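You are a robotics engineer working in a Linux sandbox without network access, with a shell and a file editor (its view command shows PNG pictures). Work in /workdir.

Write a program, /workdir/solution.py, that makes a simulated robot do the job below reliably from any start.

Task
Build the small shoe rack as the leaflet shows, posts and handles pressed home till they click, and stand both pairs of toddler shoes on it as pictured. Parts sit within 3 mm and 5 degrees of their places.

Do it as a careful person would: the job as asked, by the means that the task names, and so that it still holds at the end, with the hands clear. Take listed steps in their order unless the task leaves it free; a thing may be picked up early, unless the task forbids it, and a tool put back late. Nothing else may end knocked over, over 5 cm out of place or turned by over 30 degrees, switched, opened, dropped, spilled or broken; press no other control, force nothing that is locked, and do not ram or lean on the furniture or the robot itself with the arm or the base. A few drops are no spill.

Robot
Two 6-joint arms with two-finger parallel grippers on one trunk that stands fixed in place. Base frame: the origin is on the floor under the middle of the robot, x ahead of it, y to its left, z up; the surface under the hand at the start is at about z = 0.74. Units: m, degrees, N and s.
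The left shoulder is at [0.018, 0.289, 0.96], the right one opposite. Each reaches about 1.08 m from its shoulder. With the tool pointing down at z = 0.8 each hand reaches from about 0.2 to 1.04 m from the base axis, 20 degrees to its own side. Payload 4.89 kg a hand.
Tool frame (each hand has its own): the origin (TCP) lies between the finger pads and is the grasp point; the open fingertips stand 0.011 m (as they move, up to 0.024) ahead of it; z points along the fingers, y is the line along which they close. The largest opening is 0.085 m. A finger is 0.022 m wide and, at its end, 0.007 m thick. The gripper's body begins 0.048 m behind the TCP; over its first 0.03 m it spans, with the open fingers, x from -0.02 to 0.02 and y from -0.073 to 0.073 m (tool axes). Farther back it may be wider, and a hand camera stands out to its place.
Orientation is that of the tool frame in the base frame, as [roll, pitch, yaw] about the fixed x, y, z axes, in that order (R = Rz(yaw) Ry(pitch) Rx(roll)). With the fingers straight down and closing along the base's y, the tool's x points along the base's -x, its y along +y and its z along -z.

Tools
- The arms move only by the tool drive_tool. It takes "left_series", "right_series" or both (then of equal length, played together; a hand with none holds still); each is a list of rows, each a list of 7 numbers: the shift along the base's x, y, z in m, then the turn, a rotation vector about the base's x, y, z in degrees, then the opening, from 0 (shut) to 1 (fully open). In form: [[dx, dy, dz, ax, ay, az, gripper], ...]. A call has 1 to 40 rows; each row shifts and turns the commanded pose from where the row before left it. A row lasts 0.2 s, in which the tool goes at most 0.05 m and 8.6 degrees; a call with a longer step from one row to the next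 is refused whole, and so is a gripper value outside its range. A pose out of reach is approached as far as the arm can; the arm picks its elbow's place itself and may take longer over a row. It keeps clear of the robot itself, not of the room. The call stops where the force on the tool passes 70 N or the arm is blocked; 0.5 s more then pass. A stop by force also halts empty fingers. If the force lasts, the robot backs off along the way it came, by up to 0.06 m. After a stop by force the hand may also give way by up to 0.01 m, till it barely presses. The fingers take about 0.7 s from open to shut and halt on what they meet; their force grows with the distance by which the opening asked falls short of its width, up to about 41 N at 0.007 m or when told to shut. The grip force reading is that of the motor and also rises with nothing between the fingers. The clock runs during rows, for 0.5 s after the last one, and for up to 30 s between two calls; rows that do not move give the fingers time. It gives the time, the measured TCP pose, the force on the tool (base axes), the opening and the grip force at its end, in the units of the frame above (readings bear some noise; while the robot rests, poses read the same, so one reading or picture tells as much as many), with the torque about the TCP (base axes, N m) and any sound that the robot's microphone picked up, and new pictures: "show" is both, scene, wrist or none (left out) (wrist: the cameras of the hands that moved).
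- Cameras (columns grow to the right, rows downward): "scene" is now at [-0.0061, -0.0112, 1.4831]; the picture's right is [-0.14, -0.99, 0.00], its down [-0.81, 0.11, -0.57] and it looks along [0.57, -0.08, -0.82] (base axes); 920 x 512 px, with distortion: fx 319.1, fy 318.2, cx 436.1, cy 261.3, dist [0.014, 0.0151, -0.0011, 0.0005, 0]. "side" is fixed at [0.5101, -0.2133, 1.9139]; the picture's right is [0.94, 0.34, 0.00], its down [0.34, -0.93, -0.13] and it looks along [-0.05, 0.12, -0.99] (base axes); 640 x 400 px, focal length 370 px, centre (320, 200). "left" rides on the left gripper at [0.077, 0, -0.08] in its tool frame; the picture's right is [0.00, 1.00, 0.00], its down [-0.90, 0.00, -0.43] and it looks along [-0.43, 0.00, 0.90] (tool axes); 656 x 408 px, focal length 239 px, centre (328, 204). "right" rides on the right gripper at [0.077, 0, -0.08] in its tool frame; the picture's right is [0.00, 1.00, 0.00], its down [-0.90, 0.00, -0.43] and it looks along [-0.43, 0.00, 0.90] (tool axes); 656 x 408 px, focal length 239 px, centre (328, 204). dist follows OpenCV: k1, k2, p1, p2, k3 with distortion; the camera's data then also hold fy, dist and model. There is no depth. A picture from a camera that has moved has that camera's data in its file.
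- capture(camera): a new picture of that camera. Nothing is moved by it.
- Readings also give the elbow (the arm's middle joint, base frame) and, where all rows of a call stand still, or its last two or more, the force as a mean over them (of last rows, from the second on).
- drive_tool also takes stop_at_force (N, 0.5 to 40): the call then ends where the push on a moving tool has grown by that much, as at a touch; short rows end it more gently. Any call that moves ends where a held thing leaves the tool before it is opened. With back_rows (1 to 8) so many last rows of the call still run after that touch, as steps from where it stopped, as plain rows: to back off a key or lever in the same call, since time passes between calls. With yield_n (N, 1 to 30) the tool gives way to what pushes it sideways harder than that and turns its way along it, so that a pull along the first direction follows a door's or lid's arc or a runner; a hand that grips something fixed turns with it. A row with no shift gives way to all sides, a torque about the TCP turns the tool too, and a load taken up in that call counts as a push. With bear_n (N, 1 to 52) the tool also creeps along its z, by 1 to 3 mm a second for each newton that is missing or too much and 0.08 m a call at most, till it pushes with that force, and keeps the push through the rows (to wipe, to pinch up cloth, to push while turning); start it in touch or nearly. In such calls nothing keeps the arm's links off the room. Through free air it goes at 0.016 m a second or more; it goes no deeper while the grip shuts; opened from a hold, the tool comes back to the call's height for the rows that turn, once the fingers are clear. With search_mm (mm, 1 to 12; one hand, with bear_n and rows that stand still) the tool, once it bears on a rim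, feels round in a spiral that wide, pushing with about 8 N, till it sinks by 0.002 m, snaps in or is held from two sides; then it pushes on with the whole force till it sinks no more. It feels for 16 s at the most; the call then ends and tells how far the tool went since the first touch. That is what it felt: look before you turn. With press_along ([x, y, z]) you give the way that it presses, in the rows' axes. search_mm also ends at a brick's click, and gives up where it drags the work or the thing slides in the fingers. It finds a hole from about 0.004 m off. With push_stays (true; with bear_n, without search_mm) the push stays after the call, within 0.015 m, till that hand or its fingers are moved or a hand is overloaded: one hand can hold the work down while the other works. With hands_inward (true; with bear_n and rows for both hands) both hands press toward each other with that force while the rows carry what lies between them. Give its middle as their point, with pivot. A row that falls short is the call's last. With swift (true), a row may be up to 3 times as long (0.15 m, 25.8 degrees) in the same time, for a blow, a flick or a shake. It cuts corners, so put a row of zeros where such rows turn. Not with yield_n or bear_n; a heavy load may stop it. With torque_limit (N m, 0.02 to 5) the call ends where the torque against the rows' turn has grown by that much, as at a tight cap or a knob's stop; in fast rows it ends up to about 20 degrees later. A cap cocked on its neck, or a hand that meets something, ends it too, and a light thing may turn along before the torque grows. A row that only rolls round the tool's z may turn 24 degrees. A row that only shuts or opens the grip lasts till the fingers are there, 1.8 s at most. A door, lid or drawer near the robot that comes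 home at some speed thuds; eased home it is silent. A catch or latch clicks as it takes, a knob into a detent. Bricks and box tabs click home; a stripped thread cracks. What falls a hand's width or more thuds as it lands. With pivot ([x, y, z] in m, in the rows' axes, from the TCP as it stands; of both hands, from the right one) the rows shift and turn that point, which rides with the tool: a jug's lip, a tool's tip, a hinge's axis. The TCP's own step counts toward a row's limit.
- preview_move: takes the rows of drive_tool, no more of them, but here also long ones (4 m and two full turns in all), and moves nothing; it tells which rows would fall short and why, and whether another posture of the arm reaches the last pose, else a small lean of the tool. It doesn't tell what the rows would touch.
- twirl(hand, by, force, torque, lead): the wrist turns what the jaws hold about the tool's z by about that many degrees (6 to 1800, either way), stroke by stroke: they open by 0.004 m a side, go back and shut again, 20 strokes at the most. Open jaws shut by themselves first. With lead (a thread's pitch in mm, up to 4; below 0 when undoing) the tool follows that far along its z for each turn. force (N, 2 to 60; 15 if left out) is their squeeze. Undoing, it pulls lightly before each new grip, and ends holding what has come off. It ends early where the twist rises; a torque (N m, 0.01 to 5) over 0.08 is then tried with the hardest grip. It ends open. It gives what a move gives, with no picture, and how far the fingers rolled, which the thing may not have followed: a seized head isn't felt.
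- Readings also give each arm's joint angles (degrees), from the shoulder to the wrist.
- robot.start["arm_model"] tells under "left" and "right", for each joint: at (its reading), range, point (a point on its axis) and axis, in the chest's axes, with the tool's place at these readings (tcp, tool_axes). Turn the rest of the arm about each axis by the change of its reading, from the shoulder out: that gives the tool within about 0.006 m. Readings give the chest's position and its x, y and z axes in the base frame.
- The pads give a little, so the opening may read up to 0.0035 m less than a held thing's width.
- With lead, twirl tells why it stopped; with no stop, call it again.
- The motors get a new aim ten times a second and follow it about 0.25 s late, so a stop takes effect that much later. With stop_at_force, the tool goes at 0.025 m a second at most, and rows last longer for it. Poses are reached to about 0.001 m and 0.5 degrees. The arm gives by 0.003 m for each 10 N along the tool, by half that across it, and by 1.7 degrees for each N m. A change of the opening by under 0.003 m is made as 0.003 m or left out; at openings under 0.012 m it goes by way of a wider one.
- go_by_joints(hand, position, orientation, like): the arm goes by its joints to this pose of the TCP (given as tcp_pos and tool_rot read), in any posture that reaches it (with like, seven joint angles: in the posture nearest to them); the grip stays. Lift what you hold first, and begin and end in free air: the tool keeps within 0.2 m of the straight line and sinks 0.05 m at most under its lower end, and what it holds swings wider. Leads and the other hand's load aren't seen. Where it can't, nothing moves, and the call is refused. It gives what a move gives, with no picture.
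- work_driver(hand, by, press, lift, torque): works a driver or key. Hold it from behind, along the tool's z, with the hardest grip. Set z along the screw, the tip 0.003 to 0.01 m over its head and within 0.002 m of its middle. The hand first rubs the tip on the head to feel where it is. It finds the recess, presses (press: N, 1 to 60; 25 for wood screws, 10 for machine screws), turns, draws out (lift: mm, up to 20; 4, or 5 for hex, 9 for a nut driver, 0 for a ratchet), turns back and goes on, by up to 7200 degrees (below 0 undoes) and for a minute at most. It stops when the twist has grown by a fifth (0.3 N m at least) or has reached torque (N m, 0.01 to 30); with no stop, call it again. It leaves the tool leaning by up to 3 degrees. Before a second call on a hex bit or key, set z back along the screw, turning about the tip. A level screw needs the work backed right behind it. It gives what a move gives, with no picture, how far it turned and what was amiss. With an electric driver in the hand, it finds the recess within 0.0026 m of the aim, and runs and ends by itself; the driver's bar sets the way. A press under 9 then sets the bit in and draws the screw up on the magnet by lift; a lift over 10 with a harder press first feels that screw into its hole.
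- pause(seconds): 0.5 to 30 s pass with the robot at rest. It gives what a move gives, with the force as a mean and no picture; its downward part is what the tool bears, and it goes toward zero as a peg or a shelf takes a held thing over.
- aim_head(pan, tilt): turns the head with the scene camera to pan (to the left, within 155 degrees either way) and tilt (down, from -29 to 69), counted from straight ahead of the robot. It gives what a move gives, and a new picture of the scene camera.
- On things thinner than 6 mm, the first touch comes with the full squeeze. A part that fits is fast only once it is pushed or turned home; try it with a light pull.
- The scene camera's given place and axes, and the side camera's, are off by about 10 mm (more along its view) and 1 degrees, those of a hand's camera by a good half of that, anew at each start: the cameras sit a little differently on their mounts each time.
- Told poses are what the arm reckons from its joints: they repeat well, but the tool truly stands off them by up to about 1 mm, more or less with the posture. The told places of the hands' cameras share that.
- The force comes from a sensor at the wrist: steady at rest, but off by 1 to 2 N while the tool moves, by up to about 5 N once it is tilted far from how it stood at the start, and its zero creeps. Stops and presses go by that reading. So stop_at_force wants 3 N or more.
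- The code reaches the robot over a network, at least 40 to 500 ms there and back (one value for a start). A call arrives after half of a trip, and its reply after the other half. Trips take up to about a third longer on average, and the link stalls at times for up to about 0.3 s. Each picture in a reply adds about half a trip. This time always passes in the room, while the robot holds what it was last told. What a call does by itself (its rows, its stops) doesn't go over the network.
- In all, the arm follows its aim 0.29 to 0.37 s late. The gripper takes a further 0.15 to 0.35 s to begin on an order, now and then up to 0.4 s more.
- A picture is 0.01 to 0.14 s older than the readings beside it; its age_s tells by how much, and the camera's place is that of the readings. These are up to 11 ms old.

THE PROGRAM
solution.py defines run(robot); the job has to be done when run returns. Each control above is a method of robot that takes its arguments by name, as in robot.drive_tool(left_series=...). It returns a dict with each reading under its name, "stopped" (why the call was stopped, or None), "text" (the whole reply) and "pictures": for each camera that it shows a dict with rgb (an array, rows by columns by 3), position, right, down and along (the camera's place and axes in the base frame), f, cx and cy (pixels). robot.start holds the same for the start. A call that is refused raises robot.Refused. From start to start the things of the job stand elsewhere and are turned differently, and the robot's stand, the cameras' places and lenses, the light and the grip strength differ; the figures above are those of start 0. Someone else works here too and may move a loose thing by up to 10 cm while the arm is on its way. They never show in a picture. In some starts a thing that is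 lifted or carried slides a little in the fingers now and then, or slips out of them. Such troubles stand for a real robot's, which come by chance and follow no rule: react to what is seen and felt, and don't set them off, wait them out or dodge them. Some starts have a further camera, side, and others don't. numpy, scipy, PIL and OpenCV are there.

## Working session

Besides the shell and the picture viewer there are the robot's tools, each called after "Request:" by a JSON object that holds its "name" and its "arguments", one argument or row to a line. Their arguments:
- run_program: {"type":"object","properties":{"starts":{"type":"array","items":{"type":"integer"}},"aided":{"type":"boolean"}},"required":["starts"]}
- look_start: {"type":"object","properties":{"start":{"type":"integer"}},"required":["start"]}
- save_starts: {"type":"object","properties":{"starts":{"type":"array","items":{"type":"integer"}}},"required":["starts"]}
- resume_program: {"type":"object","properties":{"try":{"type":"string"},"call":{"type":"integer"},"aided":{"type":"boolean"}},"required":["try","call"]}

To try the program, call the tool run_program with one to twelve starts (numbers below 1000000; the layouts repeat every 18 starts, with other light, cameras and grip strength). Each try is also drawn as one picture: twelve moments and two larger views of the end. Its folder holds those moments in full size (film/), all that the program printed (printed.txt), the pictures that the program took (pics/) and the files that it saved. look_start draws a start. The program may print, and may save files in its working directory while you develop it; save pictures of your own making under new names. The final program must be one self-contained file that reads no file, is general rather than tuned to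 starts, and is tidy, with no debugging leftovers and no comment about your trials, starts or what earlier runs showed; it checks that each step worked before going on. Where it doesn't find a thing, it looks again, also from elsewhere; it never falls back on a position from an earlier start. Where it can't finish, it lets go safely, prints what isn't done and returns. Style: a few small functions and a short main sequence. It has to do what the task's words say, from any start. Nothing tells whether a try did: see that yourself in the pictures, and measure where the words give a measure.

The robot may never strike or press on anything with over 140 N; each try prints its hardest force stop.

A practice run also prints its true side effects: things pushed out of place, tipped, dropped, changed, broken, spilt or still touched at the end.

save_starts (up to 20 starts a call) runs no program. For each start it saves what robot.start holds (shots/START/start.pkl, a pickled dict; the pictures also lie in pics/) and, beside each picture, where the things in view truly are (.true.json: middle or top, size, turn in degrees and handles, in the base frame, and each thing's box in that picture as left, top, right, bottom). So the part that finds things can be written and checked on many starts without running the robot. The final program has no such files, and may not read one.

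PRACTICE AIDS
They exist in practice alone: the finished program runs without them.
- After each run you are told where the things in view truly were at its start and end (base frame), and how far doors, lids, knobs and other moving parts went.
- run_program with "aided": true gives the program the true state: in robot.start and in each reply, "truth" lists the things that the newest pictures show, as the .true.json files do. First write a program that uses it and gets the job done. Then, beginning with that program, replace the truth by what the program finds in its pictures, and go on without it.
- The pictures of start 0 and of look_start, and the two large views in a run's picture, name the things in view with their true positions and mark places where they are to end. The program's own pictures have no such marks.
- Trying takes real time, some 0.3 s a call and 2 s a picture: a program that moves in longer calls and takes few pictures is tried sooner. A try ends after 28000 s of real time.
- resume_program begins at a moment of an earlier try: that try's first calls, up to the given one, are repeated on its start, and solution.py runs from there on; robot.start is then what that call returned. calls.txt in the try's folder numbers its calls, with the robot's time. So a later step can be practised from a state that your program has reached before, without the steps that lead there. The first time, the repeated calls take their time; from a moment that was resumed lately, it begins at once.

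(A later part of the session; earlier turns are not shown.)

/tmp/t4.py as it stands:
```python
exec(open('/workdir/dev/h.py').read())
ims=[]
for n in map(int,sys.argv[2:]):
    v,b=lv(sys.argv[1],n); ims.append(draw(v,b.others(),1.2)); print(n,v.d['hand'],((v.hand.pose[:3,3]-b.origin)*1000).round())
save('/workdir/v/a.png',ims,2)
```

Request:
{"name": "run_program", "arguments": {
  "starts": [63,171,55,56,57,58,59,60,62,64,65,66]
}}

```text
start 63: the program ran to its end; ended at 854 s after 291 calls; force stops 0; side effects: none; picture: runs/032_start63/film.png
truly, at the start (base frame, m): bottom tier middle [0.693, -0.026, 0.767], turned -90.0 degrees; end rail middle [0.508, 0.09, 0.773], turned -90.0 degrees; end rail middle [0.509, 0.158, 0.773], turned -90.0 degrees; shelf rod middle [0.601, -0.277, 0.763], turned 0.0 degrees; shelf rod middle [0.601, -0.319, 0.763], turned 0.0 degrees; shelf rod middle [0.601, -0.361, 0.763], turned 0.0 degrees; shelf rod middle [0.6, -0.403, 0.763], turned 0.0 degrees; shelf rod middle [0.6, -0.445, 0.763], turned 0.0 degrees; left pink toddler shoe middle [0.689, 0.452, 0.778], turned -22.0 degrees; right pink toddler shoe middle [0.496, 0.379, 0.783], turned 149.0 degrees; left teal toddler shoe middle [0.68, 0.31, 0.783], turned -179.0 degrees; right teal toddler shoe middle [0.523, 0.233, 0.783], turned -12.0 degrees; rack post middle [0.467, 0.011, 0.812], turned -90.0 degrees; rack post middle [0.539, 0.011, 0.812], turned -90.0 degrees; rack post middle [0.466, -0.061, 0.812], turned -90.0 degrees; rack post middle [0.538, -0.061, 0.812], turned -90.0 degrees
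truly, at the end (base frame, m): bottom tier middle [0.693, -0.026, 0.767], turned -90.0 degrees; end rail middle [0.693, -0.192, 0.89], turned -90.0 degrees; end rail middle [0.694, 0.139, 0.89], turned 89.0 degrees; shelf rod middle [0.754, -0.027, 0.898], turned 90.0 degrees; shelf rod middle [0.723, -0.027, 0.898], turned 90.0 degrees; shelf rod middle [0.693, -0.025, 0.898], turned 90.0 degrees; shelf rod middle [0.664, -0.026, 0.898], turned 90.0 degrees; shelf rod middle [0.634, -0.025, 0.898], turned 90.0 degrees; left pink toddler shoe middle [0.696, 0.081, 0.937], turned -3.0 degrees; right pink toddler shoe middle [0.697, 0.015, 0.937], turned -1.0 degrees; left teal toddler shoe middle [0.695, -0.068, 0.937], turned -1.0 degrees; right teal toddler shoe middle [0.695, -0.135, 0.937], turned 0.0 degrees; rack post middle [0.634, 0.139, 0.824], turned -94.0 degrees; rack post middle [0.754, 0.138, 0.824], turned -91.0 degrees; rack post middle [0.633, -0.191, 0.824], turned -91.0 degrees; rack post middle [0.752, -0.192, 0.824], turned -90.0 degrees

start 171: the program ran to its end; ended at 1333 s after 528 calls; force stops 0; side effects: none; picture: runs/032_start171/film.png
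truly, at the start (base frame, m): bottom tier middle [0.693, -0.026, 0.767], turned -90.0 degrees; end rail middle [0.508, 0.09, 0.773], turned -90.0 degrees; end rail middle [0.509, 0.158, 0.773], turned -90.0 degrees; shelf rod middle [0.601, -0.277, 0.763], turned 0.0 degrees; shelf rod middle [0.601, -0.319, 0.763], turned 0.0 degrees; shelf rod middle [0.601, -0.361, 0.763], turned 0.0 degrees; shelf rod middle [0.6, -0.403, 0.763], turned 0.0 degrees; shelf rod middle [0.6, -0.445, 0.763], turned 0.0 degrees; left pink toddler shoe middle [0.689, 0.452, 0.778], turned -22.0 degrees; right pink toddler shoe middle [0.496, 0.379, 0.783], turned 149.0 degrees; left teal toddler shoe middle [0.68, 0.31, 0.783], turned -179.0 degrees; right teal toddler shoe middle [0.523, 0.233, 0.783], turned -12.0 degrees; rack post middle [0.467, 0.011, 0.812], turned -90.0 degrees; rack post middle [0.539, 0.011, 0.812], turned -90.0 degrees; rack post middle [0.466, -0.061, 0.812], turned -90.0 degrees; rack post middle [0.538, -0.061, 0.812], turned -90.0 degrees
truly, at the end (base frame, m): bottom tier middle [0.693, -0.026, 0.767], turned -90.0 degrees; end rail middle [0.693, -0.191, 0.89], turned -90.0 degrees; end rail middle [0.694, 0.139, 0.89], turned 90.0 degrees; shelf rod middle [0.753, -0.027, 0.898], turned 90.0 degrees; shelf rod middle [0.724, -0.026, 0.898], turned 90.0 degrees; shelf rod middle [0.694, -0.026, 0.898], turned 90.0 degrees; shelf rod middle [0.664, -0.026, 0.898], turned 90.0 degrees; shelf rod middle [0.634, -0.026, 0.898], turned 90.0 degrees; left pink toddler shoe middle [0.697, 0.082, 0.937], turned -1.0 degrees; right pink toddler shoe middle [0.697, 0.014, 0.937], turned 0.0 degrees; left teal toddler shoe middle [0.694, -0.067, 0.937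], turned -1.0 degrees; right teal toddler shoe middle [0.696, -0.134, 0.937], turned 0.0 degrees; rack post middle [0.634, 0.139, 0.824], turned -91.0 degrees; rack post middle [0.754, 0.139, 0.824], turned -75.0 degrees; rack post middle [0.632, -0.191, 0.824], turned -93.0 degrees; rack post middle [0.752, -0.191, 0.824], turned -94.0 degrees
rod: it slipped out; looking again
rod: the rod won't go in; looking again
rod: the rod won't go in; looking again
rod: the rod won't go in; looking again
rod: the rod won't go in; looking again
right teal shoe: it slipped out; looking again

start 55: the program ran to its end; ended at 712 s after 281 calls; force stops 0; side effects: none; picture: runs/032_start55/film.png
truly, at the start (base frame, m): bottom tier middle [0.715, -0.055, 0.767], turned -91.0 degrees; end rail middle [0.503, 0.1, 0.773], turned -90.0 degrees; end rail middle [0.503, 0.168, 0.773], turned -90.0 degrees; shelf rod middle [0.598, -0.266, 0.763], turned 0.0 degrees; shelf rod middle [0.598, -0.308, 0.763], turned 0.0 degrees; shelf rod middle [0.598, -0.35, 0.763], turned 0.0 degrees; shelf rod middle [0.598, -0.392, 0.763], turned 0.0 degrees; shelf rod middle [0.598, -0.434, 0.763], turned 0.0 degrees; left pink toddler shoe middle [0.688, 0.26, 0.783], turned 4.0 degrees; right pink toddler shoe middle [0.466, 0.35, 0.783], turned 8.0 degrees; left teal toddler shoe middle [0.702, 0.446, 0.781], turned 14.0 degrees; right teal toddler shoe middle [0.513, 0.261, 0.783], turned 7.0 degrees; rack post middle [0.462, 0.021, 0.812], turned -90.0 degrees; rack post middle [0.534, 0.021, 0.812], turned -90.0 degrees; rack post middle [0.462, -0.051, 0.812], turned -90.0 degrees; rack post middle [0.534, -0.051, 0.812], turned -90.0 degrees
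truly, at the end (base frame, m): bottom tier middle [0.715, -0.055, 0.767], turned -91.0 degrees; end rail middle [0.711, -0.22, 0.89], turned -92.0 degrees; end rail middle [0.72, 0.111, 0.89], turned 89.0 degrees; shelf rod middle [0.776, -0.057, 0.899], turned 89.0 degrees; shelf rod middle [0.746, -0.056, 0.898], turned 89.0 degrees; shelf rod middle [0.716, -0.055, 0.898], turned 88.0 degrees; shelf rod middle [0.685, -0.054, 0.898], turned 89.0 degrees; shelf rod middle [0.656, -0.053, 0.898], turned 89.0 degrees; left pink toddler shoe middle [0.721, 0.053, 0.937], turned -3.0 degrees; right pink toddler shoe middle [0.719, -0.014, 0.937], turned -1.0 degrees; left teal toddler shoe middle [0.717, -0.097, 0.937], turned -3.0 degrees; right teal toddler shoe middle [0.715, -0.162, 0.937], turned -1.0 degrees; rack post middle [0.651, -0.218, 0.824], turned -89.0 degrees; rack post middle [0.779, 0.109, 0.824], turned -92.0 degrees; rack post middle [0.771, -0.221, 0.824], turned -89.0 degrees; rack post middle [0.659, 0.112, 0.824], turned -92.0 degrees

start 56: the program ran to its end; ended at 685 s after 280 calls; force stops 0; side effects: none; picture: runs/032_start56/film.png
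truly, at the start (base frame, m): bottom tier middle [0.588, -0.065, 0.767], turned -90.0 degrees; end rail middle [0.403, 0.05, 0.773], turned -90.0 degrees; end rail middle [0.403, 0.118, 0.773], turned -90.0 degrees; shelf rod middle [0.498, -0.316, 0.763], turned 0.0 degrees; shelf rod middle [0.498, -0.358, 0.763], turned 0.0 degrees; shelf rod middle [0.498, -0.4, 0.763], turned 0.0 degrees; shelf rod middle [0.498, -0.442, 0.763], turned 0.0 degrees; shelf rod middle [0.498, -0.484, 0.763], turned 0.0 degrees; left pink toddler shoe middle [0.588, 0.21, 0.783], turned 4.0 degrees; right pink toddler shoe middle [0.424, 0.341, 0.783], turned -80.0 degrees; left teal toddler shoe middle [0.624, 0.406, 0.78], turned -100.0 degrees; right teal toddler shoe middle [0.405, 0.22, 0.783], turned 7.0 degrees; rack post middle [0.362, -0.029, 0.812], turned -90.0 degrees; rack post middle [0.434, -0.029, 0.812], turned -90.0 degrees; rack post middle [0.362, -0.101, 0.812], turned -90.0 degrees; rack post middle [0.434, -0.101, 0.812], turned -90.0 degrees
truly, at the end (base frame, m): bottom tier middle [0.588, -0.065, 0.767], turned -90.0 degrees; end rail middle [0.589, -0.23, 0.89], turned -90.0 degrees; end rail middle [0.589, 0.101, 0.89], turned 90.0 degrees; shelf rod middle [0.649, -0.064, 0.898], turned 90.0 degrees; shelf rod middle [0.619, -0.065, 0.898], turned -90.0 degrees; shelf rod middle [0.589, -0.063, 0.898], turned -90.0 degrees; shelf rod middle [0.559, -0.064, 0.898], turned -90.0 degrees; shelf rod middle [0.529, -0.064, 0.898], turned -90.0 degrees; left pink toddler shoe middle [0.59, 0.044, 0.937], turned -2.0 degrees; right pink toddler shoe middle [0.592, -0.023, 0.937], turned 0.0 degrees; left teal toddler shoe middle [0.591, -0.106, 0.937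], turned 0.0 degrees; right teal toddler shoe middle [0.592, -0.172, 0.937], turned 0.0 degrees; rack post middle [0.528, 0.1, 0.824], turned -84.0 degrees; rack post middle [0.648, 0.1, 0.824], turned -88.0 degrees; rack post middle [0.528, -0.23, 0.824], turned -90.0 degrees; rack post middle [0.648, -0.23, 0.824], turned -92.0 degrees

start 57: the program ran to its end; ended at 817 s after 332 calls; force stops 0; side effects: none; picture: runs/032_start57/film.png
truly, at the start (base frame, m): bottom tier middle [0.638, -0.065, 0.767], turned -90.0 degrees; end rail middle [0.453, 0.05, 0.773], turned -90.0 degrees; end rail middle [0.437, 0.118, 0.773], turned -114.0 degrees; shelf rod middle [0.548, -0.316, 0.763], turned 0.0 degrees; shelf rod middle [0.548, -0.358, 0.763], turned 0.0 degrees; shelf rod middle [0.548, -0.4, 0.763], turned 0.0 degrees; shelf rod middle [0.548, -0.442, 0.763], turned 0.0 degrees; shelf rod middle [0.548, -0.484, 0.763], turned 0.0 degrees; left pink toddler shoe middle [0.638, 0.21, 0.783], turned 4.0 degrees; right pink toddler shoe middle [0.416, 0.329, 0.783], turned 155.0 degrees; left teal toddler shoe middle [0.602, 0.412, 0.778], turned -20.0 degrees; right teal toddler shoe middle [0.416, 0.212, 0.783], turned -174.0 degrees; rack post middle [0.412, -0.029, 0.812], turned -90.0 degrees; rack post middle [0.484, -0.029, 0.812], turned -90.0 degrees; rack post middle [0.412, -0.101, 0.812], turned -90.0 degrees; rack post middle [0.484, -0.101, 0.812], turned -90.0 degrees
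truly, at the end (base frame, m): bottom tier middle [0.64, -0.065, 0.767], turned -90.0 degrees; end rail middle [0.64, -0.23, 0.89], turned -90.0 degrees; end rail middle [0.64, 0.101, 0.89], turned 90.0 degrees; shelf rod middle [0.7, -0.063, 0.898], turned 90.0 degrees; shelf rod middle [0.67, -0.065, 0.898], turned 90.0 degrees; shelf rod middle [0.64, -0.063, 0.898], turned 90.0 degrees; shelf rod middle [0.61, -0.065, 0.898], turned 90.0 degrees; shelf rod middle [0.58, -0.064, 0.898], turned 90.0 degrees; left pink toddler shoe middle [0.642, 0.043, 0.937], turned -1.0 degrees; right pink toddler shoe middle [0.642, -0.024, 0.937], turned 1.0 degrees; left teal toddler shoe middle [0.641, -0.106, 0.937], turned -1.0 degrees; right teal toddler shoe middle [0.641, -0.173, 0.937], turned 0.0 degrees; rack post middle [0.58, 0.1, 0.824], turned -87.0 degrees; rack post middle [0.7, 0.1, 0.824], turned -85.0 degrees; rack post middle [0.579, -0.23, 0.824], turned -91.0 degrees; rack post middle [0.699, -0.23, 0.824], turned -84.0 degrees
left teal shoe: the left teal shoe is not between the fingers; looking again
left teal shoe: the left teal shoe is not between the fingers; looking again

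start 58: the program ran to its end; ended at 776 s after 279 calls; force stops 0; side effects: none; picture: runs/032_start58/film.png
truly, at the start (base frame, m): bottom tier middle [0.588, 0.035, 0.767], turned -90.0 degrees; end rail middle [0.365, 0.156, 0.773], turned -76.0 degrees; end rail middle [0.418, 0.235, 0.773], turned -99.0 degrees; shelf rod middle [0.498, -0.216, 0.763], turned 0.0 degrees; shelf rod middle [0.498, -0.258, 0.763], turned 0.0 degrees; shelf rod middle [0.498, -0.3, 0.763], turned 0.0 degrees; shelf rod middle [0.498, -0.342, 0.763], turned 0.0 degrees; shelf rod middle [0.498, -0.384, 0.763], turned 0.0 degrees; left pink toddler shoe middle [0.588, 0.31, 0.783], turned 4.0 degrees; right pink toddler shoe middle [0.419, 0.463, 0.783], turned 131.0 degrees; left teal toddler shoe middle [0.618, 0.442, 0.783], turned -132.0 degrees; right teal toddler shoe middle [0.405, 0.317, 0.783], turned 174.0 degrees; rack post middle [0.362, 0.071, 0.812], turned -90.0 degrees; rack post middle [0.434, 0.071, 0.812], turned -90.0 degrees; rack post middle [0.362, -0.001, 0.812], turned -90.0 degrees; rack post middle [0.434, -0.001, 0.812], turned -90.0 degrees
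truly, at the end (base frame, m): bottom tier middle [0.588, 0.035, 0.767], turned -90.0 degrees; end rail middle [0.589, -0.13, 0.89], turned -90.0 degrees; end rail middle [0.589, 0.201, 0.89], turned 90.0 degrees; shelf rod middle [0.649, 0.034, 0.899], turned 90.0 degrees; shelf rod middle [0.619, 0.034, 0.898], turned 90.0 degrees; shelf rod middle [0.589, 0.037, 0.898], turned -90.0 degrees; shelf rod middle [0.559, 0.037, 0.898], turned -90.0 degrees; shelf rod middle [0.529, 0.036, 0.898], turned -90.0 degrees; left pink toddler shoe middle [0.592, 0.143, 0.937], turned 0.0 degrees; right pink toddler shoe middle [0.592, 0.077, 0.937], turned 0.0 degrees; left teal toddler shoe middle [0.592, -0.005, 0.937], turned -1.0 degrees; right teal toddler shoe middle [0.591, -0.073, 0.937], turned 1.0 degrees; rack post middle [0.529, 0.2, 0.824], turned -92.0 degrees; rack post middle [0.649, 0.2, 0.824], turned -91.0 degrees; rack post middle [0.528, -0.13, 0.824], turned -95.0 degrees; rack post middle [0.648, -0.13, 0.824], turned -94.0 degrees

start 59: the program ran to its end; ended at 692 s after 274 calls; force stops 0; side effects: none; picture: runs/032_start59/film.png
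truly, at the start (base frame, m): bottom tier middle [0.692, -0.009, 0.767], turned -91.0 degrees; end rail middle [0.469, 0.12, 0.773], turned -91.0 degrees; end rail middle [0.51, 0.177, 0.773], turned -91.0 degrees; shelf rod middle [0.598, -0.258, 0.763], turned -1.0 degrees; shelf rod middle [0.597, -0.3, 0.763], turned -1.0 degrees; shelf rod middle [0.596, -0.342, 0.763], turned -1.0 degrees; shelf rod middle [0.595, -0.384, 0.763], turned -1.0 degrees; shelf rod middle [0.595, -0.426, 0.763], turned -1.0 degrees; left pink toddler shoe middle [0.696, 0.266, 0.783], turned 3.0 degrees; right pink toddler shoe middle [0.494, 0.411, 0.783], turned -87.0 degrees; left teal toddler shoe middle [0.742, 0.418, 0.783], turned 22.0 degrees; right teal toddler shoe middle [0.521, 0.269, 0.783], turned 6.0 degrees; rack post middle [0.466, 0.031, 0.812], turned -91.0 degrees; rack post middle [0.538, 0.03, 0.812], turned -91.0 degrees; rack post middle [0.465, -0.041, 0.812], turned -91.0 degrees; rack post middle [0.537, -0.042, 0.812], turned -91.0 degrees
truly, at the end (base frame, m): bottom tier middle [0.693, -0.009, 0.767], turned -91.0 degrees; end rail middle [0.69, -0.174, 0.89], turned -91.0 degrees; end rail middle [0.696, 0.156, 0.89], turned 89.0 degrees; shelf rod middle [0.753, -0.01, 0.898], turned 89.0 degrees; shelf rod middle [0.723, -0.01, 0.898], turned 89.0 degrees; shelf rod middle [0.693, -0.008, 0.898], turned 89.0 degrees; shelf rod middle [0.663, -0.007, 0.898], turned 89.0 degrees; shelf rod middle [0.633, -0.008, 0.899], turned 89.0 degrees; left pink toddler shoe middle [0.697, 0.099, 0.937], turned -2.0 degrees; right pink toddler shoe middle [0.696, 0.033, 0.937], turned -1.0 degrees; left teal toddler shoe middle [0.696, -0.049, 0.937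], turned -2.0 degrees; right teal toddler shoe middle [0.694, -0.116, 0.937], turned -1.0 degrees; rack post middle [0.636, 0.157, 0.824], turned -92.0 degrees; rack post middle [0.756, 0.155, 0.824], turned -85.0 degrees; rack post middle [0.629, -0.173, 0.824], turned -93.0 degrees; rack post middle [0.749, -0.175, 0.824], turned -95.0 degrees

start 60: the program ran to its end; ended at 694 s after 288 calls; force stops 0; side effects: none; picture: runs/032_start60/film.png
truly, at the start (base frame, m): bottom tier middle [0.738, -0.015, 0.767], turned -90.0 degrees; end rail middle [0.553, 0.1, 0.773], turned -90.0 degrees; end rail middle [0.553, 0.168, 0.773], turned -90.0 degrees; shelf rod middle [0.648, -0.266, 0.763], turned 0.0 degrees; shelf rod middle [0.648, -0.308, 0.763], turned 0.0 degrees; shelf rod middle [0.648, -0.35, 0.763], turned 0.0 degrees; shelf rod middle [0.648, -0.392, 0.763], turned 0.0 degrees; shelf rod middle [0.648, -0.434, 0.763], turned 0.0 degrees; left pink toddler shoe middle [0.782, 0.267, 0.783], turned 173.0 degrees; right pink toddler shoe middle [0.536, 0.447, 0.781], turned 79.0 degrees; left teal toddler shoe middle [0.744, 0.422, 0.783], turned 155.0 degrees; right teal toddler shoe middle [0.563, 0.26, 0.783], turned 7.0 degrees; rack post middle [0.512, 0.021, 0.812], turned -90.0 degrees; rack post middle [0.584, 0.021, 0.812], turned -90.0 degrees; rack post middle [0.512, -0.051, 0.812], turned -90.0 degrees; rack post middle [0.584, -0.051, 0.812], turned -90.0 degrees
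truly, at the end (base frame, m): bottom tier middle [0.738, -0.015, 0.767], turned -90.0 degrees; end rail middle [0.739, -0.18, 0.89], turned -90.0 degrees; end rail middle [0.739, 0.15, 0.89], turned 90.0 degrees; shelf rod middle [0.799, -0.014, 0.899], turned 90.0 degrees; shelf rod middle [0.769, -0.014, 0.898], turned 90.0 degrees; shelf rod middle [0.739, -0.014, 0.898], turned 90.0 degrees; shelf rod middle [0.709, -0.014, 0.898], turned 90.0 degrees; shelf rod middle [0.679, -0.014, 0.898], turned 90.0 degrees; left pink toddler shoe middle [0.741, 0.093, 0.937], turned -1.0 degrees; right pink toddler shoe middle [0.741, 0.025, 0.937], turned 0.0 degrees; left teal toddler shoe middle [0.742, -0.056, 0.937], turned -1.0 degrees; right teal toddler shoe middle [0.74, -0.123, 0.937], turned 1.0 degrees; rack post middle [0.678, 0.15, 0.824], turned -91.0 degrees; rack post middle [0.798, 0.15, 0.824], turned -86.0 degrees; rack post middle [0.678, -0.18, 0.824], turned -89.0 degrees; rack post middle [0.798, -0.18, 0.824], turned -89.0 degrees
right pink shoe: the right pink shoe is no longer where it was; looking again

start 62: the program ran to its end; ended at 726 s after 293 calls; force stops 0; side effects: none; picture: runs/032_start62/film.png
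truly, at the start (base frame, m): bottom tier middle [0.688, 0.035, 0.767], turned -90.0 degrees; end rail middle [0.503, 0.15, 0.773], turned -90.0 degrees; end rail middle [0.472, 0.209, 0.773], turned 107.0 degrees; shelf rod middle [0.598, -0.216, 0.763], turned 0.0 degrees; shelf rod middle [0.598, -0.258, 0.763], turned 0.0 degrees; shelf rod middle [0.598, -0.3, 0.763], turned 0.0 degrees; shelf rod middle [0.598, -0.342, 0.763], turned 0.0 degrees; shelf rod middle [0.598, -0.384, 0.763], turned 0.0 degrees; left pink toddler shoe middle [0.688, 0.31, 0.783], turned 4.0 degrees; right pink toddler shoe middle [0.473, 0.445, 0.783], turned 114.0 degrees; left teal toddler shoe middle [0.693, 0.447, 0.783], turned 179.0 degrees; right teal toddler shoe middle [0.513, 0.31, 0.783], turned 7.0 degrees; rack post middle [0.462, 0.071, 0.812], turned -90.0 degrees; rack post middle [0.534, 0.071, 0.812], turned -90.0 degrees; rack post middle [0.462, -0.001, 0.812], turned -90.0 degrees; rack post middle [0.534, -0.001, 0.812], turned -90.0 degrees
truly, at the end (base frame, m): bottom tier middle [0.689, 0.035, 0.767], turned -90.0 degrees; end rail middle [0.689, -0.13, 0.89], turned -90.0 degrees; end rail middle [0.689, 0.2, 0.89], turned 90.0 degrees; shelf rod middle [0.749, 0.034, 0.898], turned 90.0 degrees; shelf rod middle [0.719, 0.036, 0.898], turned 90.0 degrees; shelf rod middle [0.689, 0.035, 0.898], turned 90.0 degrees; shelf rod middle [0.659, 0.036, 0.898], turned 90.0 degrees; shelf rod middle [0.63, 0.035, 0.898], turned 90.0 degrees; left pink toddler shoe middle [0.691, 0.143, 0.937], turned -1.0 degrees; right pink toddler shoe middle [0.692, 0.076, 0.937], turned 0.0 degrees; left teal toddler shoe middle [0.691, -0.006, 0.937], turned -2.0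 degrees; right teal toddler shoe middle [0.691, -0.072, 0.937], turned 0.0 degrees; rack post middle [0.629, 0.2, 0.824], turned -88.0 degrees; rack post middle [0.749, 0.2, 0.824], turned -90.0 degrees; rack post middle [0.629, -0.13, 0.824], turned -88.0 degrees; rack post middle [0.749, -0.13, 0.824], turned -87.0 degrees
end rail: the end rail has moved; looking again

start 64: the program ran to its end; ended at 696 s after 280 calls; force stops 0; side effects: none; picture: runs/032_start64/film.png
truly, at the start (base frame, m): bottom tier middle [0.638, -0.015, 0.767], turned -90.0 degrees; end rail middle [0.453, 0.1, 0.773], turned -90.0 degrees; end rail middle [0.472, 0.17, 0.773], turned -98.0 degrees; shelf rod middle [0.548, -0.266, 0.763], turned 0.0 degrees; shelf rod middle [0.548, -0.308, 0.763], turned 0.0 degrees; shelf rod middle [0.548, -0.35, 0.763], turned 0.0 degrees; shelf rod middle [0.548, -0.392, 0.763], turned 0.0 degrees; shelf rod middle [0.548, -0.434, 0.763], turned 0.0 degrees; left pink toddler shoe middle [0.638, 0.26, 0.783], turned 4.0 degrees; right pink toddler shoe middle [0.413, 0.42, 0.783], turned -37.0 degrees; left teal toddler shoe middle [0.641, 0.393, 0.783], turned -5.0 degrees; right teal toddler shoe middle [0.463, 0.26, 0.783], turned 7.0 degrees; rack post middle [0.412, 0.021, 0.812], turned -90.0 degrees; rack post middle [0.484, 0.021, 0.812], turned -90.0 degrees; rack post middle [0.412, -0.051, 0.812], turned -90.0 degrees; rack post middle [0.484, -0.051, 0.812], turned -90.0 degrees
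truly, at the end (base frame, m): bottom tier middle [0.639, -0.015, 0.767], turned -90.0 degrees; end rail middle [0.639, -0.18, 0.89], turned -90.0 degrees; end rail middle [0.639, 0.15, 0.89], turned 90.0 degrees; shelf rod middle [0.699, -0.015, 0.898], turned 90.0 degrees; shelf rod middle [0.669, -0.014, 0.898], turned -90.0 degrees; shelf rod middle [0.639, -0.015, 0.898], turned 90.0 degrees; shelf rod middle [0.609, -0.016, 0.898], turned 90.0 degrees; shelf rod middle [0.579, -0.016, 0.898], turned -90.0 degrees; left pink toddler shoe middle [0.642, 0.092, 0.937], turned -1.0 degrees; right pink toddler shoe middle [0.642, 0.026, 0.937], turned 0.0 degrees; left teal toddler shoe middle [0.641, -0.055, 0.937], turned -1.0 degrees; right teal toddler shoe middle [0.641, -0.122, 0.937], turned 0.0 degrees; rack post middle [0.578, 0.15, 0.824], turned -92.0 degrees; rack post middle [0.698, 0.15, 0.824], turned -89.0 degrees; rack post middle [0.579, -0.18, 0.824], turned -89.0 degrees; rack post middle [0.699, -0.18, 0.824], turned -88.0 degrees

start 65: the program ran to its end; ended at 1211 s after 444 calls; force stops 0; side effects: none; picture: runs/032_start65/film.png
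truly, at the start (base frame, m): bottom tier middle [0.688, -0.015, 0.767], turned -90.0 degrees; end rail middle [0.503, 0.1, 0.773], turned -90.0 degrees; end rail middle [0.503, 0.168, 0.773], turned -90.0 degrees; shelf rod middle [0.598, -0.266, 0.763], turned 0.0 degrees; shelf rod middle [0.598, -0.308, 0.763], turned 0.0 degrees; shelf rod middle [0.598, -0.35, 0.763], turned 0.0 degrees; shelf rod middle [0.598, -0.392, 0.763], turned 0.0 degrees; shelf rod middle [0.598, -0.434, 0.763], turned 0.0 degrees; left pink toddler shoe middle [0.688, 0.26, 0.783], turned 4.0 degrees; right pink toddler shoe middle [0.488, 0.407, 0.783], turned 160.0 degrees; left teal toddler shoe middle [0.741, 0.35, 0.783], turned -7.0 degrees; right teal toddler shoe middle [0.513, 0.26, 0.783], turned 7.0 degrees; rack post middle [0.462, 0.021, 0.812], turned -90.0 degrees; rack post middle [0.534, 0.021, 0.812], turned -90.0 degrees; rack post middle [0.462, -0.051, 0.812], turned -90.0 degrees; rack post middle [0.534, -0.051, 0.812], turned -90.0 degrees
truly, at the end (base frame, m): bottom tier middle [0.687, -0.015, 0.767], turned -89.0 degrees; end rail middle [0.688, -0.181, 0.89], turned -89.0 degrees; end rail middle [0.685, 0.149, 0.89], turned 91.0 degrees; shelf rod middle [0.747, -0.016, 0.898], turned 91.0 degrees; shelf rod middle [0.716, -0.017, 0.898], turned -89.0 degrees; shelf rod middle [0.687, -0.017, 0.898], turned -89.0 degrees; shelf rod middle [0.657, -0.017, 0.898], turned 91.0 degrees; shelf rod middle [0.627, -0.018, 0.898], turned 91.0 degrees; left pink toddler shoe middle [0.674, 0.2, 0.783], turned 2.0 degrees; right pink toddler shoe middle [0.488, 0.406, 0.783], turned 160.0 degrees; left teal toddler shoe middle [0.741, 0.349, 0.783],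 turned -7.0 degrees; right teal toddler shoe middle [0.513, 0.26, 0.783], turned 7.0 degrees; rack post middle [0.625, 0.149, 0.824], turned -90.0 degrees; rack post middle [0.745, 0.15, 0.824], turned -88.0 degrees; rack post middle [0.628, -0.181, 0.824], turned -88.0 degrees; rack post middle [0.748, -0.18, 0.824], turned -91.0 degrees
left pink shoe: the left pink shoe has moved; looking again
left pink shoe: the fingers met something on their way round the left pink shoe; looking again
left pink shoe: the fingers met something on their way round the left pink shoe; looking again
left pink shoe: the fingers met something on their way round the left pink shoe; looking again
left pink shoe: the fingers met something on their way round the left pink shoe; looking again
left pink shoe: the fingers met something on their way round the left pink shoe; looking again
left pink shoe: the fingers met something on their way round the left pink shoe; looking again
left pink shoe: the fingers met something on their way round the left pink shoe; looking again
left pink shoe: the fingers met something on their way round the left pink shoe; looking again
left pink shoe: the fingers met something on their way round the left pink shoe; looking again
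left pink shoe: the fingers met something on their way round the left pink shoe; looking again
left pink shoe: the fingers met something on their way round the left pink shoe; looking again
Stopped: the left pink shoe could not be put in its place. Not done: left pink shoe, right pink shoe, left teal shoe, right teal shoe

start 66: the program ran to its end; ended at 803 s after 298 calls; force stops 0; side effects: none; picture: runs/032_start66/film.png
truly, at the start (base frame, m): bottom tier middle [0.641, 0.041, 0.767], turned -90.0 degrees; end rail middle [0.441, 0.132, 0.773], turned -72.0 degrees; end rail middle [0.456, 0.223, 0.773], turned -90.0 degrees; shelf rod middle [0.552, -0.211, 0.763], turned 0.0 degrees; shelf rod middle [0.552, -0.253, 0.763], turned 0.0 degrees; shelf rod middle [0.552, -0.295, 0.763], turned 0.0 degrees; shelf rod middle [0.552, -0.337, 0.763], turned 0.0 degrees; shelf rod middle [0.552, -0.379, 0.763], turned 0.0 degrees; left pink toddler shoe middle [0.641, 0.315, 0.783], turned 4.0 degrees; right pink toddler shoe middle [0.438, 0.496, 0.783], turned 68.0 degrees; left teal toddler shoe middle [0.634, 0.517, 0.779], turned 99.0 degrees; right teal toddler shoe middle [0.416, 0.33, 0.783], turned 179.0 degrees; rack post middle [0.415, 0.076, 0.812], turned -90.0 degrees; rack post middle [0.487, 0.076, 0.812], turned -90.0 degrees; rack post middle [0.415, 0.004, 0.812], turned -90.0 degrees; rack post middle [0.487, 0.004, 0.812], turned -90.0 degrees
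truly, at the end (base frame, m): bottom tier middle [0.642, 0.041, 0.767], turned -90.0 degrees; end rail middle [0.643, -0.124, 0.89], turned -90.0 degrees; end rail middle [0.643, 0.206, 0.89], turned 90.0 degrees; shelf rod middle [0.703, 0.04, 0.898], turned 90.0 degrees; shelf rod middle [0.673, 0.041, 0.898], turned -90.0 degrees; shelf rod middle [0.643, 0.041, 0.898], turned 90.0 degrees; shelf rod middle [0.613, 0.041, 0.898], turned -90.0 degrees; shelf rod middle [0.583, 0.041, 0.898], turned -90.0 degrees; left pink toddler shoe middle [0.645, 0.148, 0.937], turned -2.0 degrees; right pink toddler shoe middle [0.645, 0.082, 0.937], turned 1.0 degrees; left teal toddler shoe middle [0.645, 0.0, 0.937], turned -1.0 degrees; right teal toddler shoe middle [0.645, -0.067, 0.937], turned 1.0 degrees; rack post middle [0.582, 0.206, 0.824], turned -79.0 degrees; rack post middle [0.702, 0.206, 0.824], turned -91.0 degrees; rack post middle [0.582, -0.124, 0.824], turned -90.0 degrees; rack post middle [0.702, -0.124, 0.824], turned -93.0 degrees
right pink shoe: the right pink shoe is no longer where it was; looking again
```

```bash
cd /workdir; awk '/DONE handle/{c++} c>=2' runs/032_start65/log.txt | cut -c1-170 | head -48; echo ======; awk '/slipped/{c++} c>=1' runs/032_start171/log.txt | cut -c1-170 | head -75; tail -n 3 /tmp/m1.txt | cut -c1-150; grep -v "^ \|^Thread\|^Timeout" /tmp/m1.txt | cut -c1-120| head -30
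```

```text
[206 t538] DONE handle
[206 t538] MOVE left pink shoe left 0.1 [ -1.  276.   33.7] l2y4 l0y0 
[208 t542]   confirm left pink shoe [62] True 0.85 
[210 t545]   confirm left pink shoe [63] False 0.05 
[210 t545] MISHAP the left pink shoe has moved
[225 t571]   search left pink shoe 1 [('left pink shoe', array([-14.3, 215.8,  33.1]), 4, 1, '')]
[225 t571]   survey 69 lost []
[225 t571] MOVE left pink shoe left 3.8 [-14.5 216.   33.6] l22y4 l0y-0 
[228 t599]   confirm left pink shoe [70] True 0.86 
[230 t602]   confirm left pink shoe [71] True 0.87 
[230 t602]   confirm left pink shoe [70, 71] True 0.88 
[231 t606] MISHAP the fingers met something on their way round the left pink shoe
[246 t631]   search left pink shoe 1 [('left pink shoe', array([-14.7, 216. ,  33. ]), 4, 1, '')]
[246 t631]   survey 77 lost []
[246 t631] MOVE left pink shoe left 4.4 [-14.8 216.   33.6] l22y1 l12y0 
[249 t657]   confirm left pink shoe [78] True 0.83 
[251 t661]   confirm left pink shoe [79] True 0.90 
[251 t661]   confirm left pink shoe [78, 79] True 0.89 
[252 t664] MISHAP the fingers met something on their way round the left pink shoe
[267 t690]   search left pink shoe 1 [('left pink shoe', array([-14.9, 215.8,  33.2]), 3, 1, '')]
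[267 t690]   survey 85 lost []
[267 t690] MOVE left pink shoe left 4.4 [-15.  215.9  33.7] l23y1 l12y0 
[270 t716]   confirm left pink shoe [86] True 0.84 
[272 t720]   confirm left pink shoe [87] True 0.90 
[272 t720]   confirm left pink shoe [86, 87] True 0.90 
[273 t723] MISHAP the fingers met something on their way round the left pink shoe
[288 t749]   search left pink shoe 1 [('left pink shoe', array([-15.2, 216. ,  33.3]), 3, 3, '')]
[288 t749]   survey 93 lost []
[288 t749] MOVE left pink shoe left 4.0 [-14.8 216.3  33.3] l25y5 l12y0 
[291 t782]   confirm left pink shoe [94] True 0.81 
[293 t786]   confirm left pink shoe [95] True 0.86 
[293 t786]   confirm left pink shoe [94, 95] True 0.86 
[294 t789] MISHAP the fingers met something on their way round the left pink shoe
[309 t814]   search left pink shoe 1 [('left pink shoe', array([-14.8, 215.9,  33.1]), 3, 1, '')]
[309 t814]   survey 101 lost []
[309 t814] MOVE left pink shoe left 4.8 [-15.  215.8  33.6] l19y3 l0y0 
[312 t841]   confirm left pink shoe [102] True 0.83 
[314 t845]   confirm left pink shoe [103] True 0.86 
[314 t845]   confirm left pink shoe [102, 103] True 0.88 
[315 t848] MISHAP the fingers met something on their way round the left pink shoe
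[330 t874]   search left pink shoe 1 [('left pink shoe', array([-15.1, 216.1,  33. ]), 3, 1, '')]
[330 t874]   survey 109 lost []
[330 t874] MOVE left pink shoe left 4.7 [-15.2 216.1  33.4] l24y5 l12y0 
[333 t900]   confirm left pink shoe [110] True 0.79 
[335 t904]   confirm left pink shoe [111] True 0.84 
[335 t904]   confirm left pink shoe [110, 111] True 0.86 
[336 t906] MISHAP the fingers met something on their way round the left pink shoe
[351 t932]   search left pink shoe 1 [('left pink shoe', array([-15. , 216.3,  33.5]), 3, 3, '')]
======
[175 t473] MISHAP it slipped out
[190 t497]   search rod 1 [('rod', array([ -87. , -349.5,   12.9]), -166, 0, '')]
[190 t497]   survey 59 lost []
[190 t497] MOVE rod right 0.9 [ -87.  -349.5   12.9] l0y14 l0y90 
[193 t520]   confirm rod [60] True 0.95 
[195 t523]   confirm rod [61] True 0.97 
[195 t523]   confirm rod [60, 61] True 0.97 
[197 t529]   picked w10.9 [0.8 0.  0.6]
[199 t534]   inhand 62 [ 0.  -0.7 -2.2] [0.  0.2 0.1] 0.97 
[199 t534]   confirm rack [62] True 0.98 
[200 t538]   lower 4 gap 5.2 [0.2, -0.4, 1.7]
[201 t539]   lower 10 gap 5.2 [-0.4, 0.2, 1.0]
[201 t539]   seat False  [-0.4, 0.2, 1.0]
[204 t543]   inhand 63 [ 0.2  0.3 -2.3] [0. 1. 0.] 0.97 
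[204 t543]   confirm rack [63] True 0.98 
[205 t546]   lower 4 gap 7.1 [-0.5, -0.2, 1.0]
[206 t548]   lower 10 gap 7.1 [-0.6, 0.0, 0.9]
[206 t548]   seat False  [-0.6, 0.0, 0.9]
[209 t552]   inhand 64 [ 0.1 -0.1 -1. ] [0.  0.9 0. ] 0.97 
[209 t552]   confirm rack [64] True 0.98 
[210 t556]   lower 4 gap 8.1 [-1.1, 0.4, 1.3]
[211 t557]   lower 10 gap 7.8 [-0.7, 0.4, 1.1]
[211 t557]   seat False  [-0.7, 0.4, 1.1]
[216 t574]   lower 3 gap 13.0 [-0.4, 0.4, -0.9]
[217 t575]   lower 7 gap 8.5 [-0.7, 0.7, 1.0]
[219 t579] MISHAP the rod won't go in
[234 t604]   search rod 1 [('rod', array([ -87.1, -347.9,   12.9]), 14, 0, '')]
[234 t604]   survey 70 lost []
[234 t604] MOVE rod right 1.2 [ -87.1 -347.9   12.9] l0y14 l0y90 
[237 t627]   confirm rod [71] True 0.95 
[239 t630]   confirm rod [72] True 0.97 
[239 t630]   confirm rod [71, 72] True 0.97 
[241 t636]   picked w10.4 [ 0.5 -0.8  0.4]
[243 t641]   inhand 73 [ 0.   0.1 -2. ] [ 0.   0.2 -0.1] 0.97 
[243 t641]   confirm rack [73] True 0.98 
[244 t644]   lower 4 gap 5.1 [0.0, -0.1, 1.7]
[245 t646]   lower 10 gap 5.0 [-0.4, 0.4, 1.2]
[245 t646]   seat False  [-0.4, 0.4, 1.2]
[248 t650]   inhand 74 [ 0.2  0.3 -2.3] [-0.   1.1 -0.1] 0.97 
[248 t650]   confirm rack [74] True 0.98 
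[249 t653]   lower 4 gap 7.2 [-0.1, 0.3, 0.5]
[250 t655]   lower 10 gap 7.1 [-0.9, 0.1, 0.9]
[250 t655]   seat False  [-0.9, 0.1, 0.9]
[253 t658]   inhand 75 [ 0.1 -0.1 -0.8] [0.  0.8 0. ] 0.97 
[253 t658]   confirm rack [75] True 0.98 
[254 t662]   lower 4 gap 8.0 [-0.5, 0.6, 1.4]
[255 t664]   lower 10 gap 7.9 [-0.4, 0.1, 0.8]
[255 t664]   seat False  [-0.4, 0.1, 0.8]
[260 t680]   lower 3 gap 9.1 [-0.6, 0.6, -0.7]
[261 t682]   lower 7 gap 8.5 [0.7, 1.3, 1.1]
[263 t685] MISHAP the rod won't go in
[278 t710]   search rod 1 [('rod', array([ -87.2, -348.1,   12.9]), -166, 0, '')]
[278 t710]   survey 81 lost []
[278 t710] MOVE rod right 1.2 [ -87.2 -348.1   12.9] l0y14 l0y90 
[281 t732]   confirm rod [82] True 0.95 
[283 t735]   confirm rod [83] True 0.97 
[283 t735]   confirm rod [82, 83] True 0.97 
[286 t742]   picked w10.9 [0.8 0.3 1.5]
[288 t746]   inhand 84 [ 0.  -0.7 -1.8] [ 0.   0.1 -0. ] 0.97 
[288 t746]   confirm rack [84] True 0.98 
[289 t750]   lower 4 gap 5.2 [-0.8, 0.1, 0.7]
[290 t751]   lower 10 gap 5.0 [-0.2, -0.2, 1.1]
[290 t751]   seat False  [-0.2, -0.2, 1.1]
[293 t755]   inhand 85 [ 0.3 -0.1 -2.4] [ 0.   1.1 -0.1] 0.97 
[293 t755]   confirm rack [85] True 0.98 
[294 t758]   lower 4 gap 7.3 [-0.9, 0.1, 1.5]
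[295 t760]   lower 10 gap 7.1 [-1.2, 0.5, 2.2]
[295 t760]   seat False  [-1.2, 0.5, 2.2]
[298 t763]   inhand 86 [ 0.2 -0.2 -1.1] [ 0.   0.9 -0. ] 0.97 
[298 t763]   confirm rack [86] True 0.99 
[299 t767]   lower 4 gap 8.3 [-0.8, 0.2, 1.1]
[300 t769]   lower 10 gap 8.2 [-0.2, 0.3, 0.6]
[300 t769]   seat False  [-0.2, 0.3, 0.6]
[305 t785]   lower 3 gap 13.2 [0.1, -0.1, -1.2]
[306 t787]   lower 7 gap 8.9 [-0.7, 0.5, 0.7]
  File "solution.py", line 1408 in do_job
  File "solution.py", line 1419 in run
  File "/tmp/mock2.py", line 87 in <module>
post: it slipped out; looking again
post: the post is not where it was let go; looking again
rod: the rod has moved; looking again
rod: the rod is not where it was let go; looking again
rod: the rod has swung round in the fingers; looking again
```

```bash
cd /workdir; awk '/slipped/{c++} c>=1' runs/032_start171/log.txt | cut -c1-170 | sed -n '76,125p' | grep -v confirm; grep -B3 -A8 "not between" runs/032_start57/log.txt | cut -c1-150| grep -v "confirm"; grep "MOVE left teal" runs/032_start57/log.txt; grep "^\s*231 \|^231\|^ *230" runs/032_start65/calls.txt | cut -c1-400; python /tmp/t4.py 032_start65 70 71; cp v/a.png v/b.png;  python /tmp/t4.py 032_start171 61 62 63 64; tail -n 22 /tmp/m1.txt | cut -c1-100
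```

```text
[308 t790] MISHAP the rod won't go in
[323 t816]   search rod 1 [('rod', array([ -86.9, -349. ,   12.9]), 14, 0, '')]
[323 t816]   survey 92 lost []
[323 t816] MOVE rod right 1.4 [ -86.9 -349.    12.9] l0y14 l0y90 
[330 t846]   picked w10.4 [-0.5  0.   0.5]
[332 t850]   inhand 95 [-0.  -0.5 -1.5] [ 0. -0.  0.] 0.97 
[333 t853]   lower 4 gap 6.4 [-0.6, 0.6, 0.9]
[334 t855]   lower 10 gap 6.6 [-0.2, -0.1, 0.6]
[334 t855]   seat False  [-0.2, -0.1, 0.6]
[337 t859]   inhand 96 [ 0.2 -0.1 -1.7] [ 0.   1.  -0.1] 0.97 
[338 t862]   lower 4 gap 8.7 [-0.3, 0.3, 0.5]
[339 t864]   lower 10 gap 8.8 [-0.1, 0.5, 1.7]
[339 t864]   seat False  [-0.1, 0.5, 1.7]
[342 t867]   inhand 97 [ 0.1  0.4 -0.4] [ 0.   0.7 -0. ] 0.97 
[343 t871]   lower 4 gap 9.4 [-0.2, 0.1, 1.1]
[344 t872]   lower 10 gap 9.5 [-1.1, 0.6, 1.9]
[344 t872]   seat False  [-1.1, 0.6, 1.9]
[349 t889]   lower 3 gap 8.1 [-0.1, 0.2, 1.1]
[350 t891]   lower 7 gap 7.8 [-0.2, 0.9, -0.3]
[352 t894] MISHAP the rod won't go in
[367 t918]   search rod 1 [('rod', array([ -87.7, -347. ,   12.9]), 15, 0, '')]
[367 t918]   survey 103 lost []
[367 t918] MOVE rod right 1.4 [ -87.7 -347.    12.9] l0y15 l0y90 
[374 t951]   picked w10.4 [0.4 0.  0.7]
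[376 t955]   inhand 106 [ 0.1 -0.7 -2.2] [0.  0.2 0.1] 0.97 
[377 t959]   lower 4 gap 3.6 [-0.5, 0.4, 0.7]
[378 t961]   lower 10 gap 3.5 [-1.0, 0.5, 0.9]
[378 t961]   seat False  [-1.0, 0.5, 0.9]
[381 t964]   inhand 107 [ 0.2 -0.2 -3.3] [0.  1.1 0. ] 0.97 
[382 t968]   lower 4 gap 4.4 [-2.1, 1.5, -1.7]
[383 t970]   lower 10 gap 1.2 [-1.6, 0.9, 0.4]
[383 t970]   seat True  [-1.6, 0.9, 0.4]
[387 t977]   in_place True [ 2.1  0.2 -0.1] [ 0.  0. -0.]
[387 t977] DONE rod
[387 t977] MOVE handle right 0.0 [-186.  -113.9   23.9] l0y-0 l0y-0 
[248 t614] MISHAP the left teal shoe is not between the fingers
[253 t622]   in_place True [-0.7 -0.9  0.1] [ 0.  -0.1 -1.3]
[256 t631]   in_place True [ 0.  -0.4  0. ] [ 0.  -0.   1.9]
[269 t652]   search left teal shoe 1 [('left teal shoe', array([-37.8, 476.1,  29.8]), -16, 13, '')]
[269 t652]   survey 82 lost []
--
[275 t681] MISHAP the left teal shoe is not between the fingers
[280 t689]   in_place True [-0.9 -0.8  0. ] [ 0.  -0.1 -1.1]
[283 t698]   in_place True [-0.  -0.5 -0. ] [ 0.  -0.1  1.8]
[296 t718]   search left teal shoe 1 [('left teal shoe', array([-37.5, 477.5,  30.3]), -17, 13, '')]
[296 t718]   survey 92 lost []
[242 t597] MOVE left teal shoe left 1.1 [-37.8 475.3  28.9] l19y-20 l0y-0 
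[269 t652] MOVE left teal shoe left 1.3 [-37.8 476.5  29. ] l17y-16 l0y-0 
[296 t718] MOVE left teal shoe left 1.5 [-37.3 477.7  29.5] l13y-16 l12y-0 
230 602.7 s capture
231 605.7 s drive_tool
70 left [-29. 217. 179.]
71 left [-35. 236.  86.]
61 right [ -88. -348.   77.]
62 right [-60.   2. 197.]
63 right [-59.   0. 196.]
64 right [-59.   0. 193.]
  File "solution.py", line 1096 in <genexpr>
  File "solution.py", line 1096 in detour
  File "solution.py", line 1153 in choose
  File "solution.py", line 1396 in work_through
  File "solution.py", line 1408 in do_job
  File "solution.py", line 1419 in run
  File "/tmp/mock2.py", line 87 in <module>
Timeout (0:02:00)!
Thread 0x00007f4e67cdb780 (most recent call first):
  File "solution.py", line 93 in gap
  File "solution.py", line 736 in <genexpr>
  File "solution.py", line 736 in room
  File "solution.py", line 1020 in <genexpr>
  File "solution.py", line 1020 in awkwardness
  File "solution.py", line 1053 in ways_to_put
  File "solution.py", line 1089 in direct_move
  File "solution.py", line 1153 in choose
  File "solution.py", line 1396 in work_through
  File "solution.py", line 1408 in do_job
  File "solution.py", line 1419 in run
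  File "/tmp/mock2.py", line 87 in <module>
```

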